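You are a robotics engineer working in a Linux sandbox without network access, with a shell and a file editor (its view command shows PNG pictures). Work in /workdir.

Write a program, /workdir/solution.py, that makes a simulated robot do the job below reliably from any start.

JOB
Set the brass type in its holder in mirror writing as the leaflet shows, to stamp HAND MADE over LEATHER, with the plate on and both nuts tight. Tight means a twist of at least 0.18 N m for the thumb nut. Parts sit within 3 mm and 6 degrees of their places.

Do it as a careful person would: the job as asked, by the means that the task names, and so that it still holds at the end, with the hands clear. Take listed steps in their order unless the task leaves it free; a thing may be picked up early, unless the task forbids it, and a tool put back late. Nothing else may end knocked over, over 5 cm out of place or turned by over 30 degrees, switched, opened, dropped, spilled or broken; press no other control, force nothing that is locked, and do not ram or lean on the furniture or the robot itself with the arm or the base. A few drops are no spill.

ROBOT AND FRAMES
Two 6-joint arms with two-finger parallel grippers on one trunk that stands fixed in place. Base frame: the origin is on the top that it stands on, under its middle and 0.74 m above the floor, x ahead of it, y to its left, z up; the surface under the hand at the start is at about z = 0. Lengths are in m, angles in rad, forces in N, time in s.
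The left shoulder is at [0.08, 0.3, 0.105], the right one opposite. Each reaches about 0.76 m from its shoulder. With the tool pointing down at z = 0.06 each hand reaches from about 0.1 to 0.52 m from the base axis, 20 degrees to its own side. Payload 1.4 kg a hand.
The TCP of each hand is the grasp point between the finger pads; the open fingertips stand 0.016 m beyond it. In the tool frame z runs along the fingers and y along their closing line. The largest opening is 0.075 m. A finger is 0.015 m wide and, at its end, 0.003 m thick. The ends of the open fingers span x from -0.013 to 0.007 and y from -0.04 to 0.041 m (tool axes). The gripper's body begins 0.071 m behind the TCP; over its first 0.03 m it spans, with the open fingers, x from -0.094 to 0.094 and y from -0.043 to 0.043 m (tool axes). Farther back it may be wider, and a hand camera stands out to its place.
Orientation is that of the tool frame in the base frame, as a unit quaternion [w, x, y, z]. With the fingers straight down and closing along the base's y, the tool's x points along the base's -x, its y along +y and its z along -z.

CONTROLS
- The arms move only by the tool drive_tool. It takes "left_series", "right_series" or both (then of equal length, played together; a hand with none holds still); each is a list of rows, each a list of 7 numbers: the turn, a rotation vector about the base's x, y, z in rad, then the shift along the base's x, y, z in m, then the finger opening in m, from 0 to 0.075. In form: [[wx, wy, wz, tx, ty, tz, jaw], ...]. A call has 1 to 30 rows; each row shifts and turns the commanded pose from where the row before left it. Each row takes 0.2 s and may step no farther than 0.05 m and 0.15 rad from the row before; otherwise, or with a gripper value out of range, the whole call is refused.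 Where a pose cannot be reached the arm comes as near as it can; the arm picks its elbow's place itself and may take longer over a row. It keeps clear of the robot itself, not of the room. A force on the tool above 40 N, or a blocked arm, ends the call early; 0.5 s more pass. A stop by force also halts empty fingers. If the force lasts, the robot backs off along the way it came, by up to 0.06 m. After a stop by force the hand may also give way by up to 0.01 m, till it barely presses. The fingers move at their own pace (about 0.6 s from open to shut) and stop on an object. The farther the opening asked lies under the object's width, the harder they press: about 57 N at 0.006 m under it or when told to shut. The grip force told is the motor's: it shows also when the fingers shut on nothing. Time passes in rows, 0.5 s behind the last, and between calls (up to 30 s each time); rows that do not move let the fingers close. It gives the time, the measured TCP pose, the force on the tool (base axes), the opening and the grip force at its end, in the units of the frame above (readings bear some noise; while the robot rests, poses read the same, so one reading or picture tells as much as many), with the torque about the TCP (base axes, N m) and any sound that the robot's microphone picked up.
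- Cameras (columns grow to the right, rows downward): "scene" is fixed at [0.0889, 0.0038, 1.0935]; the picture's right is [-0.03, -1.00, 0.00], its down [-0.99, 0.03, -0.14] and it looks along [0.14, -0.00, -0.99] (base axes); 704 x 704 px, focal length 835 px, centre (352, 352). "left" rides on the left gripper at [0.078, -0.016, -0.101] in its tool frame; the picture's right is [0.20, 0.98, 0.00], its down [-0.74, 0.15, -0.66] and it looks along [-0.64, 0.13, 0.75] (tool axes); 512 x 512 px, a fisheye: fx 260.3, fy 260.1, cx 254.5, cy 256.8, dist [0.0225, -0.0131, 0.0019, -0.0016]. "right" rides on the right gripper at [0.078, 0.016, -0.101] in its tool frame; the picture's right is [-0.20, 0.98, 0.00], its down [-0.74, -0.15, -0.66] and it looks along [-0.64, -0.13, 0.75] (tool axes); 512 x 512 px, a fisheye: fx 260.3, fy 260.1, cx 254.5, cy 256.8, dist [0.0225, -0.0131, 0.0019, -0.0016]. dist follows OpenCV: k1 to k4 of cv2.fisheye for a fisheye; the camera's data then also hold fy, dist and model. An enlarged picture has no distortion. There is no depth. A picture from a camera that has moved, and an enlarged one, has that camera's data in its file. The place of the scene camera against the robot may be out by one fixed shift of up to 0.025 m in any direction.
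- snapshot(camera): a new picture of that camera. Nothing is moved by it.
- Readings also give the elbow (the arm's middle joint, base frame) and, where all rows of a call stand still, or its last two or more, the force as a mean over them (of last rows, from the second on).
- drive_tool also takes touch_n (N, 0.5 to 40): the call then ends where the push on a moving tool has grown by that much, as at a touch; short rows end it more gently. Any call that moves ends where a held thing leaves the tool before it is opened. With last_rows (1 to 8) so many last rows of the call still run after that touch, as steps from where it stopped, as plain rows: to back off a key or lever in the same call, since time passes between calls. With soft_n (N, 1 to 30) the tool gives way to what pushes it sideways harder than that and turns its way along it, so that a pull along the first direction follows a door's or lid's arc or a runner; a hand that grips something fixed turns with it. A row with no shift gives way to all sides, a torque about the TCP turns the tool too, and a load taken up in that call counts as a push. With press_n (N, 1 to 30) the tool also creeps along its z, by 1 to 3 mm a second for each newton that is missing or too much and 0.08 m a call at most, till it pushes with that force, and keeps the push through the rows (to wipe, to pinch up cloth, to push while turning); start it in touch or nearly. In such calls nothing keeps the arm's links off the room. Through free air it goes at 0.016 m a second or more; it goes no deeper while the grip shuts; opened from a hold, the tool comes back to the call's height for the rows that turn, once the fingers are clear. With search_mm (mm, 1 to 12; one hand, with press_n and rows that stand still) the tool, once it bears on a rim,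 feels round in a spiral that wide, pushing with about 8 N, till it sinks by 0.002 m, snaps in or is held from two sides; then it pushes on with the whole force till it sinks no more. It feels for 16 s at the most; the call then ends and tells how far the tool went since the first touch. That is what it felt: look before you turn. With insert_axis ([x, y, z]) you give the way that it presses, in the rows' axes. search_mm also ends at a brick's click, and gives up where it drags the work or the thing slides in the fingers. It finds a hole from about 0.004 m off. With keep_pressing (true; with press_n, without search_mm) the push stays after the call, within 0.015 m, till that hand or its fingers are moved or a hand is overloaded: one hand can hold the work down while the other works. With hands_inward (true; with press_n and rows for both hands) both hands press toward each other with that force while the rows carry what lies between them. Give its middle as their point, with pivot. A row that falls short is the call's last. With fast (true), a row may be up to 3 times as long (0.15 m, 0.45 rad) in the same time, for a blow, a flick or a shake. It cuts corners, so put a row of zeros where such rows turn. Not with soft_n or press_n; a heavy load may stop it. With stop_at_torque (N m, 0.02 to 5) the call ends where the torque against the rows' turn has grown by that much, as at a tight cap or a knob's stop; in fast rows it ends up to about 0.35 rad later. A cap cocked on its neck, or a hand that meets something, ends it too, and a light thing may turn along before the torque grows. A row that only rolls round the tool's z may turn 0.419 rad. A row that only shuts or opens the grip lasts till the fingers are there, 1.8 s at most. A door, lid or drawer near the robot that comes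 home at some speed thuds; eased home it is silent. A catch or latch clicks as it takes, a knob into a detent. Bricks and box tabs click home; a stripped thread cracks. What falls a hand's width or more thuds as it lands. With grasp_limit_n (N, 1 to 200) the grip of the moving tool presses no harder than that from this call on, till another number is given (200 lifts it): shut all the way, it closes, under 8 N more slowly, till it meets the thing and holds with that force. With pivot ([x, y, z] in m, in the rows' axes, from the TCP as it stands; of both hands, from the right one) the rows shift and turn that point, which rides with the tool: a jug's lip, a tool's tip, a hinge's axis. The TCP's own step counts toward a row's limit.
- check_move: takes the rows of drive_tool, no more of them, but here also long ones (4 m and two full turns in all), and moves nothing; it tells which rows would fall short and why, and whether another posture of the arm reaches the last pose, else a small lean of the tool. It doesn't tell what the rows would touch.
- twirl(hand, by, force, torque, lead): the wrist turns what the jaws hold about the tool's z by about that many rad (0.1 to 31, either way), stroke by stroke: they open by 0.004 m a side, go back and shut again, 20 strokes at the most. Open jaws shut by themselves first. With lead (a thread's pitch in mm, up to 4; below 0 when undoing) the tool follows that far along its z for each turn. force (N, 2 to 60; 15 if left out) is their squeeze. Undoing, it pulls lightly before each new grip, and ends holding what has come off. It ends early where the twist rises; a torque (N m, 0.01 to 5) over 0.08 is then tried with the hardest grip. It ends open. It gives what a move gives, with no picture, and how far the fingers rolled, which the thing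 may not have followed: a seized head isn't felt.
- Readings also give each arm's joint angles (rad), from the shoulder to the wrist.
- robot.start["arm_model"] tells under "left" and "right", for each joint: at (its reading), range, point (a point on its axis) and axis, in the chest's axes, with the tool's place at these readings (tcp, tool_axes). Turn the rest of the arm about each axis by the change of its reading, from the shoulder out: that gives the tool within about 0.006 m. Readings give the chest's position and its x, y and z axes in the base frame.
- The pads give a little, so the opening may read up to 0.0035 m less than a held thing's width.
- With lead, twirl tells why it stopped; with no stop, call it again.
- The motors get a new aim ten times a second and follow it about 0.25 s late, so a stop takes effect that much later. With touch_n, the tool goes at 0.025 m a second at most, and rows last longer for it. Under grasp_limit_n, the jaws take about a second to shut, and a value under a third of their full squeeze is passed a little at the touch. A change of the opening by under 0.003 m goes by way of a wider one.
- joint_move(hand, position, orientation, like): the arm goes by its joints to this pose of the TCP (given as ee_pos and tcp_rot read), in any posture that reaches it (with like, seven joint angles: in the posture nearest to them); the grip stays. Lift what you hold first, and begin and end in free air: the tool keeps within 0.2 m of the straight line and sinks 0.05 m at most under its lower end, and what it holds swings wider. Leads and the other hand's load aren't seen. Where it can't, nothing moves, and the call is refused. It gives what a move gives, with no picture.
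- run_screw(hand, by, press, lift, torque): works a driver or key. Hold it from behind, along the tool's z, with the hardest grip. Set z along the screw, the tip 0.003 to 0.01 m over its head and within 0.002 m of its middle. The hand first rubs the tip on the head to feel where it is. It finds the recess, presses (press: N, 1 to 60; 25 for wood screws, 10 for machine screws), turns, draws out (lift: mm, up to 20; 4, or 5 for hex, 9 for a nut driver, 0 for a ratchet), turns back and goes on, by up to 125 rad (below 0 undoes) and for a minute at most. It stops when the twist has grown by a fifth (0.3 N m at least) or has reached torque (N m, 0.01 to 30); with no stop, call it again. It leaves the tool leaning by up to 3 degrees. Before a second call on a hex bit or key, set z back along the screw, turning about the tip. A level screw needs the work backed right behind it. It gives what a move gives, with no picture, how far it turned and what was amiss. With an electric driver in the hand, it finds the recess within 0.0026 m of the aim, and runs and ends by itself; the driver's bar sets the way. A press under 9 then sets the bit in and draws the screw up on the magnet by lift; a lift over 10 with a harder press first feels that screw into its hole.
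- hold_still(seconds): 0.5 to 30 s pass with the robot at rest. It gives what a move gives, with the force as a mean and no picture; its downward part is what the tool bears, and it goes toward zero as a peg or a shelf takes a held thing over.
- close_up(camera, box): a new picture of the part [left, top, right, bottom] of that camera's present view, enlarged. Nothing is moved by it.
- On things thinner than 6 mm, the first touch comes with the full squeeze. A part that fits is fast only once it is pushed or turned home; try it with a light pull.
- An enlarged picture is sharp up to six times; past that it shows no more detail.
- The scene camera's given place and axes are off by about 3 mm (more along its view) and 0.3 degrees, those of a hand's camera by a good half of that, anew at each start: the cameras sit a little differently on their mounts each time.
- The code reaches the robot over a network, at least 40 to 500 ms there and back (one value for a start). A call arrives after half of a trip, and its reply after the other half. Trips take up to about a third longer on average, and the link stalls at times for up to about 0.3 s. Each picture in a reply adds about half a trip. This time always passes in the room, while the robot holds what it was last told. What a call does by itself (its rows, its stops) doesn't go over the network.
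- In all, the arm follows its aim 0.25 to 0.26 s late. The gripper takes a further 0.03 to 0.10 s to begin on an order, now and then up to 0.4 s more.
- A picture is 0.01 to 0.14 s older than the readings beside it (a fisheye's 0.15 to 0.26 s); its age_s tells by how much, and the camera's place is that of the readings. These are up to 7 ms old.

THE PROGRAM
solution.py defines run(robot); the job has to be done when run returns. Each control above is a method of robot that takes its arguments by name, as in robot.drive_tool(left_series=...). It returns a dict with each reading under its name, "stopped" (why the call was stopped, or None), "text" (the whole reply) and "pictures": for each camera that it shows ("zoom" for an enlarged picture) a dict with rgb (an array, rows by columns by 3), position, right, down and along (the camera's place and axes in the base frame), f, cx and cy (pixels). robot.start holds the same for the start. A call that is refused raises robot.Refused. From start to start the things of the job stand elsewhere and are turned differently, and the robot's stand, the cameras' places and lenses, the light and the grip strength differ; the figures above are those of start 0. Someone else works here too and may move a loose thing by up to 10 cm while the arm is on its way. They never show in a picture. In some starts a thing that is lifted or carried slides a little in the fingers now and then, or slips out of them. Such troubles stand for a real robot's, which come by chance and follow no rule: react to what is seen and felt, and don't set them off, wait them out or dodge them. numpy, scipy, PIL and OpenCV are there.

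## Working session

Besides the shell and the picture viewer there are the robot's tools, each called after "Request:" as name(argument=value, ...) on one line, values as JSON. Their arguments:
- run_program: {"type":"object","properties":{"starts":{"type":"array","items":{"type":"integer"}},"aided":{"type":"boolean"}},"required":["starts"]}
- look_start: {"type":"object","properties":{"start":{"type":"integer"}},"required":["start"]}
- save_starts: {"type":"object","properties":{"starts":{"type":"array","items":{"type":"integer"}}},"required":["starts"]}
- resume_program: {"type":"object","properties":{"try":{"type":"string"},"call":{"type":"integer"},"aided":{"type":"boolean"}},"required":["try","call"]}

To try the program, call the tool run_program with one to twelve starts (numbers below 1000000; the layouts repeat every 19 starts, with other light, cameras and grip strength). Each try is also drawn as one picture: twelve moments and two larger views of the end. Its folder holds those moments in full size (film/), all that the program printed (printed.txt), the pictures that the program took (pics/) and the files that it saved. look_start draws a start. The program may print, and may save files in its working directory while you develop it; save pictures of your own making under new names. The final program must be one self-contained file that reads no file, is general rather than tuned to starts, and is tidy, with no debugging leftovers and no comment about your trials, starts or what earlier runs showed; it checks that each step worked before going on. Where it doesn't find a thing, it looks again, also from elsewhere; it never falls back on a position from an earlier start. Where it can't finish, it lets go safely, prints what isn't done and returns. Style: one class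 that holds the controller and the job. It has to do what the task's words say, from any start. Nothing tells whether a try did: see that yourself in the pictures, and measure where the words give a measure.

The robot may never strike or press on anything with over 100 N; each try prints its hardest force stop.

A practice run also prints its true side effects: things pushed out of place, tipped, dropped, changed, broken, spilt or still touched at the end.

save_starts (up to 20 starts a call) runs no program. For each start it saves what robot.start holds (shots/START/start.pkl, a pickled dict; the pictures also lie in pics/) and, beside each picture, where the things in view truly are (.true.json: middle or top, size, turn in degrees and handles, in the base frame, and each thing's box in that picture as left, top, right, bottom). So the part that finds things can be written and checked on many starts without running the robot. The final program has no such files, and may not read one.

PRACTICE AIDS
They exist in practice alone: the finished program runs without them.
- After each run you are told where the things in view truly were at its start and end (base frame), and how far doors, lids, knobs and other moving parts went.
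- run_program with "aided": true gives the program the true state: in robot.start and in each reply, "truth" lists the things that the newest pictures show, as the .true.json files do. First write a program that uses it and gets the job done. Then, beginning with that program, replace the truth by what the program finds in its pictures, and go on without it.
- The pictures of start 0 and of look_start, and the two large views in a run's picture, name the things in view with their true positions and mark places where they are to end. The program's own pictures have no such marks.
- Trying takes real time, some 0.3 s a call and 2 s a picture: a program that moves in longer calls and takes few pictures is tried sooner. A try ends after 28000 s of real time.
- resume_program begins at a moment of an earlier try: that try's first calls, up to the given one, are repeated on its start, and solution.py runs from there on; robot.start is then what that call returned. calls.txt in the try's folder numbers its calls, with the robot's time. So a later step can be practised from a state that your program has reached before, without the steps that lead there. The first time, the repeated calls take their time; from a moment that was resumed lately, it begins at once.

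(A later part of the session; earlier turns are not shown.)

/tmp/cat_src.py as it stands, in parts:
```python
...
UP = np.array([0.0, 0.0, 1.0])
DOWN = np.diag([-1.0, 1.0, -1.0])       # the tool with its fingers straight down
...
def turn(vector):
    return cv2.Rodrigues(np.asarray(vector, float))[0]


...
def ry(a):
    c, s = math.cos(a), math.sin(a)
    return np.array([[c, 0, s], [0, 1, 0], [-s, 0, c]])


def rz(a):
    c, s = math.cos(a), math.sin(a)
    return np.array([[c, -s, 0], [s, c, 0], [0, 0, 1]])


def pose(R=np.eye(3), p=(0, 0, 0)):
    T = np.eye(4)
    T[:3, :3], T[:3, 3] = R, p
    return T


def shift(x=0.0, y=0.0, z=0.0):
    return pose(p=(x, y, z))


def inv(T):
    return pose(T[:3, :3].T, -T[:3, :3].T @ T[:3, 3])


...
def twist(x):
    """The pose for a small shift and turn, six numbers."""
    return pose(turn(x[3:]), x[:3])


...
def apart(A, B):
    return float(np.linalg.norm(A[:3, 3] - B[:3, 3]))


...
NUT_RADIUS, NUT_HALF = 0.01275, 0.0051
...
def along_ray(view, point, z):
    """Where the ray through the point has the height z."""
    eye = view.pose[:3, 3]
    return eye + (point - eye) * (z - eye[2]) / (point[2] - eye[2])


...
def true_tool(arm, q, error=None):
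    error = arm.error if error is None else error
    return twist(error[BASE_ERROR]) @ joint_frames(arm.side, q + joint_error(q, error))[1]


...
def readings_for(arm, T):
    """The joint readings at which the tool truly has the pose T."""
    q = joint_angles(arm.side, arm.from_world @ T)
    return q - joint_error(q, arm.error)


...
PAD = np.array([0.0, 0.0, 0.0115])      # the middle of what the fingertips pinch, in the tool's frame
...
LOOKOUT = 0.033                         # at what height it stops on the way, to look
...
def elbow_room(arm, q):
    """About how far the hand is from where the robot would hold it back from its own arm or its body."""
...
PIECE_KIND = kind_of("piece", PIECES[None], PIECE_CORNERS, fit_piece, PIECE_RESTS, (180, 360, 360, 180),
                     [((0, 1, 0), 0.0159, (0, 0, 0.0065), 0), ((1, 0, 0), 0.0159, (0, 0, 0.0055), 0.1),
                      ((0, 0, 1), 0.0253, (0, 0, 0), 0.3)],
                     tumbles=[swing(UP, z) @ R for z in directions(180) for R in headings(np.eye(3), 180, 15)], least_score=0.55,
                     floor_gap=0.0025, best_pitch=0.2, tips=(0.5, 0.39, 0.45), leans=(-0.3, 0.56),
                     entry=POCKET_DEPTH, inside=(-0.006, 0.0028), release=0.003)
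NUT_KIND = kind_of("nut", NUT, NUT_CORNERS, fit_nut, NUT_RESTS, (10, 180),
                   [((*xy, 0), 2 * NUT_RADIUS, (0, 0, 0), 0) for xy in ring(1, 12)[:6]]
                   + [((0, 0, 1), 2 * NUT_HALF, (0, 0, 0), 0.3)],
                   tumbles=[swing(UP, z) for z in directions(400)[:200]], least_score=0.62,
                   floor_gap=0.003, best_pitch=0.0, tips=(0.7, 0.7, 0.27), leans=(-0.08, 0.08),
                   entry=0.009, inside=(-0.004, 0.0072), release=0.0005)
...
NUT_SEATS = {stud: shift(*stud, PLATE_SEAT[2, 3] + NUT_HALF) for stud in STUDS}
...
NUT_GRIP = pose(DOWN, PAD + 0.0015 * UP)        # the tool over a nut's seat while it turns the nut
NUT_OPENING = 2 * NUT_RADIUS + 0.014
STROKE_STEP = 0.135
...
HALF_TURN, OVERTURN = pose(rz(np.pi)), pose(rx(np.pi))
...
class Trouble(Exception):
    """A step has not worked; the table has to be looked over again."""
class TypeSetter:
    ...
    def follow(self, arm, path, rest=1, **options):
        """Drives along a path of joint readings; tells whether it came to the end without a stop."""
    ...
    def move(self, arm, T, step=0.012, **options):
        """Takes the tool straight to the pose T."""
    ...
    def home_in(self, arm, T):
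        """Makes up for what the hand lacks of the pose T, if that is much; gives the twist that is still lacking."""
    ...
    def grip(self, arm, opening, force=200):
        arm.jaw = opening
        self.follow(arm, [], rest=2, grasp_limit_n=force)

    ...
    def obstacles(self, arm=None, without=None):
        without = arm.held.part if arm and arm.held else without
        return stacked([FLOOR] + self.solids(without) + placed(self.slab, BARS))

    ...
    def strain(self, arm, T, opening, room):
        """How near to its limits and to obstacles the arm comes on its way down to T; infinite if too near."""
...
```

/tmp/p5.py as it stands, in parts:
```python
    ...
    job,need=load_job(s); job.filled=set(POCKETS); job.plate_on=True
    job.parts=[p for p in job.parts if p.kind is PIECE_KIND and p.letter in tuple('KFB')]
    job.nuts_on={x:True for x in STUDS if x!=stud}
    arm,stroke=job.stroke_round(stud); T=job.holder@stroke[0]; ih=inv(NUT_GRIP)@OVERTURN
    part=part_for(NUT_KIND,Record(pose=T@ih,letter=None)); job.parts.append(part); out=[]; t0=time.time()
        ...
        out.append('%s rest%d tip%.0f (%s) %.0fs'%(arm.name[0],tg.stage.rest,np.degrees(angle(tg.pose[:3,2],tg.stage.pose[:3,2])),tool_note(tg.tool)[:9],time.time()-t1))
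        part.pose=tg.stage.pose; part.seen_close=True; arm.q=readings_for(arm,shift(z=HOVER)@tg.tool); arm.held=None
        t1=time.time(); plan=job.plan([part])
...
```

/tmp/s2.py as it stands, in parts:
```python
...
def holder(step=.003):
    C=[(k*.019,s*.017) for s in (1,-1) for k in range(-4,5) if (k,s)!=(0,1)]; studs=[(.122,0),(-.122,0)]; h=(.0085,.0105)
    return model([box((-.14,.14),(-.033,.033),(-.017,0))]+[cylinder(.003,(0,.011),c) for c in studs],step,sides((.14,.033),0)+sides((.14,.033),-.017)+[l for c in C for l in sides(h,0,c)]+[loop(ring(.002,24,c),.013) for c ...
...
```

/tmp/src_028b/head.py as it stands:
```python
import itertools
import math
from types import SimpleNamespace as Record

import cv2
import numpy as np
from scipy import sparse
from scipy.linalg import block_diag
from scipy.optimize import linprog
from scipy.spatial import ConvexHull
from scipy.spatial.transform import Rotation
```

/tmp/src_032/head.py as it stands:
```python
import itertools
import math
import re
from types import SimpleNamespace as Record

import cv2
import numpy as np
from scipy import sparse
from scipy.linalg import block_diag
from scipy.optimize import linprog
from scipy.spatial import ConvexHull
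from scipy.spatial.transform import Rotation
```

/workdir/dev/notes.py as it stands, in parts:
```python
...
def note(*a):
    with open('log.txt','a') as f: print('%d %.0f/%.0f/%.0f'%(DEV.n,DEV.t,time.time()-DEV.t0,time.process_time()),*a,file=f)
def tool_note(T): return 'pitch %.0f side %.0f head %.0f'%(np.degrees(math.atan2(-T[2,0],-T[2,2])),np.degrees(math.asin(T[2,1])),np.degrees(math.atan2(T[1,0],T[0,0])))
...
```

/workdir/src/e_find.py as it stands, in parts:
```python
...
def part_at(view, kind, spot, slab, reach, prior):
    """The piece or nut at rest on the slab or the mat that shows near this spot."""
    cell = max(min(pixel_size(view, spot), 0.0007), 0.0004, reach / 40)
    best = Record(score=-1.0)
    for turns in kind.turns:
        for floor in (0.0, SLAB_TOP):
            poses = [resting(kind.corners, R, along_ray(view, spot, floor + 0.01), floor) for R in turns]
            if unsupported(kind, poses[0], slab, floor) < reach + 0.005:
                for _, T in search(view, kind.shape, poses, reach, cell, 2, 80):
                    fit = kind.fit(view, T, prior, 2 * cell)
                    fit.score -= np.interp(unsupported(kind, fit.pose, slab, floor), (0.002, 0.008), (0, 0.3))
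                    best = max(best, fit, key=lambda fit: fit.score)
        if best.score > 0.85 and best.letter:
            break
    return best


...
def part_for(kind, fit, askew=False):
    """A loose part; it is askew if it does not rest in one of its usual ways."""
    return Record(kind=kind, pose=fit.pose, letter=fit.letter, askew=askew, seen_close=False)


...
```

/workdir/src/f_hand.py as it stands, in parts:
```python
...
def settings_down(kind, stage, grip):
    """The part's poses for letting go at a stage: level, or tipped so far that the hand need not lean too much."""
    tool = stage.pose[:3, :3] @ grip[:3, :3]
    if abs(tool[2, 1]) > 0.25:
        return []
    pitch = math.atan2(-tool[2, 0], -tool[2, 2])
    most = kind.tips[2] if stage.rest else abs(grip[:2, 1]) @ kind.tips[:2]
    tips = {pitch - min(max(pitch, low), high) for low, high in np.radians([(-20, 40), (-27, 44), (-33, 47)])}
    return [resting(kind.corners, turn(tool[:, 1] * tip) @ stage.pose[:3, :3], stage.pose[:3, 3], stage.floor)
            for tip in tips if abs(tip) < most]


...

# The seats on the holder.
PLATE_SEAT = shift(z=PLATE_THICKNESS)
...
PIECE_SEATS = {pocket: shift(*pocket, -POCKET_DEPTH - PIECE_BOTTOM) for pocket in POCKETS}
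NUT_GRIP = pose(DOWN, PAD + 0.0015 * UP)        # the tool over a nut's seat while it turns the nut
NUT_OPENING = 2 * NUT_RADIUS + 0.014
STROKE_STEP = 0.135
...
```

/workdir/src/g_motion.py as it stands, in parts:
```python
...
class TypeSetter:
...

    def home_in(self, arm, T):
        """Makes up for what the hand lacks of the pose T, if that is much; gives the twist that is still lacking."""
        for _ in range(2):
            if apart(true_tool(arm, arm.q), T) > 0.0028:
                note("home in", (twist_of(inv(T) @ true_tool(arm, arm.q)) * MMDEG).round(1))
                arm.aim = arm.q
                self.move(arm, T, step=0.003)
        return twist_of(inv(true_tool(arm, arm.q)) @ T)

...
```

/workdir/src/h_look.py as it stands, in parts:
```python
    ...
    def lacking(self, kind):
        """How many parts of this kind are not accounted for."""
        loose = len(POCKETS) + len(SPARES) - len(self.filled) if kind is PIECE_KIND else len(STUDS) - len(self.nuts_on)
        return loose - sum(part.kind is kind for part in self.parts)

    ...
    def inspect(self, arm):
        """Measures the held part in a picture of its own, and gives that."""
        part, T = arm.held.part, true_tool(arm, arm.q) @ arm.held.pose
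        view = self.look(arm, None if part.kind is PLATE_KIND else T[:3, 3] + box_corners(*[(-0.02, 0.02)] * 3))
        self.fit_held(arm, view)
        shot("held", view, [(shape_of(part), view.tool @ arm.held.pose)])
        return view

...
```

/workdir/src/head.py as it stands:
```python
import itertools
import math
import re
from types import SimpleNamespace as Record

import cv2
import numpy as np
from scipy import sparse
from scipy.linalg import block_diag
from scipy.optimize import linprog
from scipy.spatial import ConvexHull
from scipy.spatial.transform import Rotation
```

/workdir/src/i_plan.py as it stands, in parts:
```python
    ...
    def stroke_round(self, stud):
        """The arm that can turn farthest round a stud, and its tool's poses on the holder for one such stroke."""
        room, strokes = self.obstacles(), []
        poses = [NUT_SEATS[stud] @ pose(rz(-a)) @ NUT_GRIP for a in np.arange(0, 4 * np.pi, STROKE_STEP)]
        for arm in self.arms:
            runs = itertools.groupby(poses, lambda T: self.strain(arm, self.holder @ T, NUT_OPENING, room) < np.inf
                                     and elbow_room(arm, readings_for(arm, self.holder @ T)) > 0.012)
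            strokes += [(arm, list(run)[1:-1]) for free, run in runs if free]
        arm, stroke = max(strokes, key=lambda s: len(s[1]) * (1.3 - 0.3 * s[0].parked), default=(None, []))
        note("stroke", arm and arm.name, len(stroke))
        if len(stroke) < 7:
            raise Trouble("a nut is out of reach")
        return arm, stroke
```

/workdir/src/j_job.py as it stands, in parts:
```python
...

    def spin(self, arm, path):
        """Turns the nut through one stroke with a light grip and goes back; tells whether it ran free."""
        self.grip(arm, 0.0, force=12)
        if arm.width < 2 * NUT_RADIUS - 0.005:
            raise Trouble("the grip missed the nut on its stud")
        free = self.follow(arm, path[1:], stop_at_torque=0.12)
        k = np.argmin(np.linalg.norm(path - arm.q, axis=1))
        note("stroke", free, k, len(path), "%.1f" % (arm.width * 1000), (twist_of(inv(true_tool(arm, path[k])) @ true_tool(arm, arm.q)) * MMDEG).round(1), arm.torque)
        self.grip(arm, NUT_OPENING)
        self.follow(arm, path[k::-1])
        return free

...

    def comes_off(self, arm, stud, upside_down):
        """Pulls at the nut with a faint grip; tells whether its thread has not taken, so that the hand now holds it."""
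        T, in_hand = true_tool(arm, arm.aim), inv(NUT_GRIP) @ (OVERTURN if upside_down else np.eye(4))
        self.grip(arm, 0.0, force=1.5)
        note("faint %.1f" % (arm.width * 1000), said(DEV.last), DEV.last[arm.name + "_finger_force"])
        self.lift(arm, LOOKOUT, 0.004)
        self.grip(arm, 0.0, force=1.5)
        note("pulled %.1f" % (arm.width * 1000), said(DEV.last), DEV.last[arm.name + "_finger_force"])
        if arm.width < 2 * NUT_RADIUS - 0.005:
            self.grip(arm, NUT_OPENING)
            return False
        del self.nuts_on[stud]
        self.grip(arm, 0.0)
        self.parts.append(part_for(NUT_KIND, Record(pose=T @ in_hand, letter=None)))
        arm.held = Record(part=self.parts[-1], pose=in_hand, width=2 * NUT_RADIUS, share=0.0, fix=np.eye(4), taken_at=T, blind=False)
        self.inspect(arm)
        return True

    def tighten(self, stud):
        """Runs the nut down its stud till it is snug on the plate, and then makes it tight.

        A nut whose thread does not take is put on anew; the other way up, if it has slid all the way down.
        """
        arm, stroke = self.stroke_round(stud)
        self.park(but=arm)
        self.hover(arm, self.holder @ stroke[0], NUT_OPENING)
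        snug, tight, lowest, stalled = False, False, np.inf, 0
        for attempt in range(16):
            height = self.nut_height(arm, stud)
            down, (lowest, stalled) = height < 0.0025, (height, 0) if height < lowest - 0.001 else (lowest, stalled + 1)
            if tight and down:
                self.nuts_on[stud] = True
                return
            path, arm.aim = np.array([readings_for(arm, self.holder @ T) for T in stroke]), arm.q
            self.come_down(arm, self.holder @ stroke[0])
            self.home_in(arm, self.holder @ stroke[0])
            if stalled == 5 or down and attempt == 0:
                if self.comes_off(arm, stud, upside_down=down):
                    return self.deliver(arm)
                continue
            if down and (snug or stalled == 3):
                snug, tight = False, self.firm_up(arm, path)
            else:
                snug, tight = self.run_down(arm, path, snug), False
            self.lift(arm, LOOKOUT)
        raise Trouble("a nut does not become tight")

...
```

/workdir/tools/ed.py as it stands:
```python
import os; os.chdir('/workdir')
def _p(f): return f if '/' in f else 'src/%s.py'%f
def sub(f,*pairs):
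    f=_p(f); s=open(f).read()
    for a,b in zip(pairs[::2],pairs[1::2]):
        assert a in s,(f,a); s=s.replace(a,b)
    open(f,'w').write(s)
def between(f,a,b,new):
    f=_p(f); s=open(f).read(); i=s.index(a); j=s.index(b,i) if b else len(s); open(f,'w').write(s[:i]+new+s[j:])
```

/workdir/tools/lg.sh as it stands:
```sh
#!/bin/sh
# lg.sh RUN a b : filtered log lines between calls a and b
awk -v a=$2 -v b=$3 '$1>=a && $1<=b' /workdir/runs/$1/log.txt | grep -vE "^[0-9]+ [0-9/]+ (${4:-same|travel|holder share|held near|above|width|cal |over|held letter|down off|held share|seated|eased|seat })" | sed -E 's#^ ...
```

View /tmp/o.jpg

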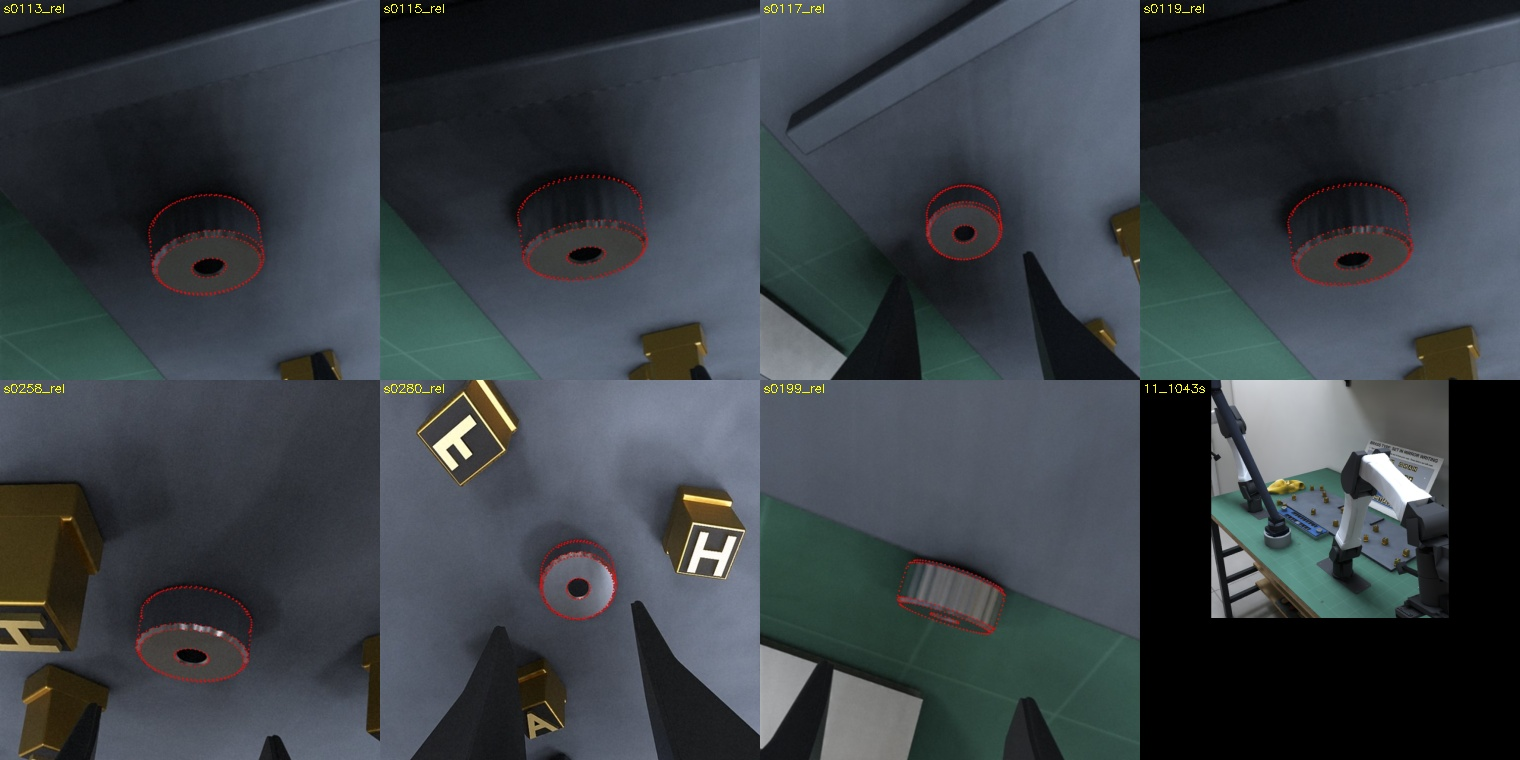

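```bash
cd /workdir; sh tools/lg.sh 033_start71 283 336 "travel|holder share" 170 | tail -24; sh tools/lg.sh 033_start34 400 456 "travel|holder share" 150 | tail -12
```

```text
283 598 holder [0.9, 0.9, 0.36, 0.39, 0.36, 0.33, 0.27, 0.28]
283 598 survey [] [('nut', [0.338, -0.077, 0.017]), ('H', [0.122, -0.419, 0.013]), ('piece', [0.117, -0.291, 0.008]), ('E', [0.095, -0.166, 0.012]), ('E', [0.213, 0.115, 
283 598 stroke left 29
284 598 check left 33 None
287 632 nut share 0.83 [-0.85  0.2   2.08 -0.51 -0.82  0.04]
289 637 faint 25.2 left joints allow a turn about the tool's z of: [4.014, -0.175] 1.3
290 639 stopped stopped in row 8 (left hand): the held thing left the tool; the commanded pose is now the measured one [0.5, -0.1, -0.5]
290 639 TROUBLE the hand was stopped as it rose
293 642 check left 33 None
306 650 survey [] [('nut', [0.338, -0.077, 0.017]), ('H', [0.122, -0.419, 0.013]), ('piece', [0.117, -0.291, 0.008]), ('E', [0.095, -0.166, 0.012]), ('E', [0.213, 0.115, 
306 650 stroke left 29
307 650 check left 33 None
310 674 nut share 0.81 [-0.56  0.53  3.26 -0.78 -0.37  0.02]
313 692 stroke True 28 29 24.8 [-0.1 -0.7 -2.1 -0.6  0.  -0.5] [0.   0.01 0.02]
317 713 stroke True 28 29 24.8 [-0.2 -1.  -2.1 -0.8 -0.  -0.3] [0.01 0.04 0.  ]
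321 734 stroke True 28 29 23.3 [-0.2 -0.8 -2.2 -0.7  0.  -0.3] [0.09 0.   0.04]
325 755 stroke True 28 29 23.5 [-0.8 -0.7 -2.1 -1.   0.1 -0.3] [0.04 0.03 0.03]
329 764 nut share 0.76 [-0.31 -0.33  0.93 -0.25  0.21  0.05]
332 778 stroke True 28 29 23.3 [-3.7 -0.2 -2.2  0.3 -1.9  0. ] [0.   0.02 0.02]
335 789 TROUBLE the grip missed the nut on its stud
402 830 stroke True 6 7 23.0 [-1.6 -0.3 -2.7  0.5 -0.1 -0.4] [-0.13 -0.04  0.04]
406 838 stroke True 6 7 23.4 [-0.6 -0.2 -2.8  0.3 -0.2 -0.7] [-0.1  -0.05  0.07]
410 845 stroke True 6 7 23.2 [-1.8 -0.4 -3.1  0.4 -0.1 -0.4] [-0.05  0.    0.01]
414 853 stroke True 6 7 23.0 [-1.2 -0.1 -3.6  0.5 -0.3 -0.6] [-0.04 -0.03  0.03]
418 860 stroke True 6 7 23.0 [-1.5 -0.3 -4.2  0.4 -0.1 -0.5] [-0.01 -0.02  0.03]
422 868 stroke True 6 7 23.0 [-1.6  0.1 -4.5  0.3 -0.  -0.7] [-0.02  0.02  0.  ]
426 875 stopped stopped in row 7 (left hand): the held thing left the tool; the commanded pose is now the measured one [0.3, 0.6, 0.6]
426 875 stroke False 6 7 12.6 [-1.4  2.9 -6.5 -0.6 -0.5 -2.7] [-0.01  0.   -0.01]
430 880 nut share 0.81 [ 0.3   0.91 -1.95 -0.45 -0.09  0.03]
455 906 firm False [0.02 0.03 0.05 0.02 0.06 0.02 0.03 0.04 0.07 0.06 0.08 0.05 0.01 0.03 0.07 0.02 0.06 0.05 0.03 0.03 0.02 0.02 0.01]
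```

```bash
cd /workdir; cat > /tmp/e38.py <<'EOF'
import sys; sys.path.insert(0,'tools')
from ed import *
sub('e_find', "along_ray(view, spot, floor + 0.01), floor) for R in turns]", "along_ray(view, spot, floor - (kind.corners @ R[2]).min()), floor) for R in turns]")
sub('f_hand', """    tool = stage.pose[:3, :3] @ grip[:3, :3]
    if abs""", """    R = stage.pose[:3, :3]
    if kind is NUT_KIND and stage.rest == 1:        # on edge, any part of its rim may be down
        R = R @ rz(-np.pi / 2 - math.atan2(grip[1, 2], grip[0, 2]))
    tool = R @ grip[:3, :3]
    if abs""", "turn(tool[:, 1] * tip) @ stage.pose[:3, :3], stage.pose[:3, 3]", "turn(tool[:, 1] * tip) @ R, stage.pose[:3, 3]",
"NUT_GRIP = pose(DOWN, PAD + 0.0015 * UP)        # the tool over a nut's seat while it turns the nut\n", "",
"# The seats on the holder.", '''def nut_grip(pitch):
    """The tool's pose over a nut's seat while it turns the nut."""
    R = DOWN @ ry(-pitch)
    return pose(R, (0.0006 + 0.006 * abs(pitch)) * UP - R @ PAD)


# The seats on the holder.''')
between('i_plan', "        room, strokes = self.obstacles(), []", None, '''        room, strokes = self.obstacles(), []
        for arm, (pitch, worth) in itertools.product(self.arms, ((0.0, 1.0), (-0.25, 0.5), (0.25, 0.5))):
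            poses = [NUT_SEATS[stud] @ pose(rz(-a)) @ nut_grip(pitch) for a in np.arange(0, 4 * np.pi, STROKE_STEP)]
            for free, run in itertools.groupby(poses, lambda T: self.strain(arm, self.holder @ T, NUT_OPENING, room) < np.inf
                                               and elbow_room(arm, readings_for(arm, self.holder @ T)) > 0.012):
                if free and len(stroke := list(run)[1:-1]) > 3:
                    strokes.append((len(stroke) * worth * (1.3 - 0.3 * arm.parked), arm, stroke))
        note("strokes", [(round(w), a.name, len(s), tool_note(s[0])[:9]) for w, a, s in strokes])
        if not strokes:
            raise Trouble("a nut is out of reach")
        return max(strokes, key=lambda s: s[0])[1:]
''')
sub('g_motion', '''    def home_in(self, arm, T):
        """Makes up for what the hand lacks of the pose T, if that is much; gives the twist that is still lacking."""
        for _ in range(2):
            if apart(true_tool(arm, arm.q), T) > 0.0028:''', '''    def home_in(self, arm, T, tries=2):
        """Makes up for what the hand lacks of the pose T, if that is much; gives the twist that is still lacking."""
        for _ in range(tries):
            if apart(true_tool(arm, arm.q), T) > 0.0028:''')
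between('j_job', "    def spin(self, arm, path):", "        k = np.argmin(np.linalg.norm(path - arm.q", '''    def spin(self, arm, path):
        """Turns the nut through one stroke with a light grip and goes back; tells whether it ran free."""
        self.home_in(arm, true_tool(arm, path[0]), tries=1)
        self.grip(arm, 0.0, force=12)
        free = arm.width > NUT_GRIPPED and self.follow(arm, path[1:], stop_at_torque=0.12)
''')
between('j_job', "    def comes_off(self, arm, stud, upside_down):", "    def tighten(self, stud):", '''    def comes_off(self, arm, stud, place):
        """Pulls with a faint grip at the nut that has this pose; tells whether it has come off with the hand."""
        self.grip(arm, 0.0, force=1.5)
        T = true_tool(arm, arm.q)
        if self.move(arm, shift(z=LOOKOUT) @ true_tool(arm, arm.aim), step=0.004):
            self.grip(arm, 0.0)
        note("pulled %.1f" % (arm.width * 1000))
        if arm.width < NUT_GRIPPED or apart(true_tool(arm, arm.q), T) < 0.015:
            self.grip(arm, NUT_OPENING)
            self.move(arm, shift(z=LOOKOUT) @ T)
            return False
        del self.nuts_on[stud]
        self.parts.append(part_for(NUT_KIND, Record(pose=place, letter=None)))
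        arm.held = Record(part=self.parts[-1], pose=inv(T) @ place, width=2 * NUT_RADIUS, share=0.0, fix=np.eye(4),
                          taken_at=T, blind=False)
        self.inspect(arm)
        return True

''')
sub('j_job', "if self.comes_off(arm, stud, upside_down=down):", "if self.comes_off(arm, stud, self.holder @ NUT_SEATS[stud] @ shift(z=height) @ (OVERTURN if down else np.eye(4))):")
sub('f_hand', "NUT_OPENING = 2 * NUT_RADIUS + 0.014", "NUT_GRIPPED, NUT_OPENING = 2 * NUT_RADIUS - 0.005, 2 * NUT_RADIUS + 0.014")
EOF
python3 /tmp/e38.py; grep -n "NUT_GRIP\b" src/*.py dev/*.py; sed -n '/    def spin/,/    def firm_up/p' src/j_job.py
python3 - <<'EOF'
s=open('/tmp/p5.py').read()
s=s.replace("T=job.holder@stroke[0]; ih=inv(NUT_GRIP)@OVERTURN","T=job.holder@stroke[0]; ih=inv(stroke[0])@NUT_SEATS[stud]@OVERTURN; print('  stroke',arm.name,len(stroke),tool_note(stroke[0]))")
s=s.replace("part.pose=tg.stage.pose;","part.pose=tg.stage.pose if tg.stage.rest==1 else pose(OVERTURN[:3,:3] if tg.stage.rest else np.eye(3),tg.stage.pose[:3,3])@twist(np.random.normal(0,1,6)*(.002,.002,0,.015,.015,.1));")
s=s.replace("job.parts=[p for p in job.parts if p.kind is PIECE_KIND and p.letter in tuple('KFB')]","job.parts=[p for p in job.parts if p.kind is PIECE_KIND and (stud[0]>0 or p.letter in tuple('KFB'))]")
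open('/tmp/p5.py','w').write(s)
EOF
(timeout 500 python3 /tmp/p5.py 13 2 > /tmp/a.txt 2>&1 &) ; timeout 500 python3 /tmp/p5.py 15 7; sleep 5; cat /tmp/a.txt
```

```text
    def spin(self, arm, path):
        """Turns the nut through one stroke with a light grip and goes back; tells whether it ran free."""
        self.home_in(arm, true_tool(arm, path[0]), tries=1)
        self.grip(arm, 0.0, force=12)
        free = arm.width > NUT_GRIPPED and self.follow(arm, path[1:], stop_at_torque=0.12)
        k = np.argmin(np.linalg.norm(path - arm.q, axis=1))
        note("stroke", free, k, len(path), "%.1f" % (arm.width * 1000), (twist_of(inv(true_tool(arm, path[k])) @ true_tool(arm, arm.q)) * MMDEG).round(1), arm.torque)
        self.grip(arm, NUT_OPENING)
        self.follow(arm, path[k::-1])
        return free

    def firm_up(self, arm, path):
  stroke left 26 pitch -0 side 0 head 122
15 18s l rest2 tip0 (pitch -0 ) 7s | take m3 pitch -29 w26 5s l rest1 tip12 (pitch 47 ) 3s | take m2 pitch 37  w26 1s r rest0 tip20 (pitch -33) 1s | take m1 pitch 0 s w26 0s seat
  stroke right 17 pitch 14 side 0 head -129
15 16s r rest2 tip0 (pitch 14 ) 7s | take m3 pitch -29 w26 4s r rest1 tip12 (pitch 47 ) 3s | take m2 pitch 44  w26 1s l rest0 tip19 (pitch -27) 1s | take m1 pitch -0  w26 0s seat
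  stroke right 9 pitch -0 side 0 head 110
7 29s r rest2 tip0 (pitch -0 ) 7s | take m3 pitch 44  w26 4s r rest1 tip12 (pitch -33) 2s | take m2 pitch -13 w26 1s r rest0 tip33 (pitch 44 ) 1s | take m1 pitch -0  w26 13s seat
  stroke left 29 pitch -0 side 0 head 165
7 26s l rest2 tip0 (pitch -0 ) 13s | take m3 pitch -29 w26 7s l rest1 tip15 (pitch 47 ) 3s | take m2 pitch -13 w26 1s l rest0 tip30 (pitch 47 ) 1s | take m1 pitch -0  w26 0s seat
  stroke left 7 pitch -0 side 0 head -153
13 21s l rest2 tip0 (pitch -0 ) 9s | take m3 pitch 44  w26 5s l rest1 tip13 (pitch -33) 3s | take m2 pitch -13 w26 2s l rest0 tip33 (pitch 44 ) 1s | take m1 pitch -0  w26 0s seat
  stroke right 29 pitch -0 side 0 head 18
13 20s r rest2 tip0 (pitch -0 ) 10s | take m3 pitch -29 w26 5s l rest1 tip14 (pitch 47 ) 3s | take m2 pitch 44  w26 1s r rest0 tip19 (pitch -27) 1s | take m1 pitch -0  w26 0s seat
  stroke left 30 pitch -0 side 0 head -13
2 34s l rest2 tip0 (pitch -0 ) 23s | take m3 pitch -29 w26 6s l rest1 tip13 (pitch 47 ) 4s | take m2 pitch -13 w26 1s l rest0 tip30 (pitch 47 ) 1s | take m1 pitch 0 s w26 0s seat
```

```bash
cd /workdir && ls && wc -l src/*.py && cat tools/build.sh
```

```text
base_dev.py
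dev
e1.py
e2.py
e3.py
kin.py
pics
runs
shots
solution.py
src
start0
tools
trk.py
truth_all.txt
   226 src/a_geom.py
    87 src/b_parts.py
   233 src/c_vision.py
   101 src/d_arm.py
   404 src/e_find.py
   197 src/f_hand.py
   256 src/g_motion.py
   507 src/h_look.py
    14 src/head.py
   207 src/i_plan.py
   338 src/j_job.py
  2570 total
#!/bin/sh
# build.sh [dev files...]: dev build;  build.sh final: the clean program
cd /workdir
if [ "$1" = final ]; then cat src/head.py src/[a-z]_*.py | grep -vE '^\s*(note|shot)\(' > solution.py
else cat src/head.py src/[a-z]_*.py dev/notes.py "$@" > solution.py; fi
python3 -c "import ast;ast.parse(open('/workdir/solution.py').read())" && wc -l solution.py
```

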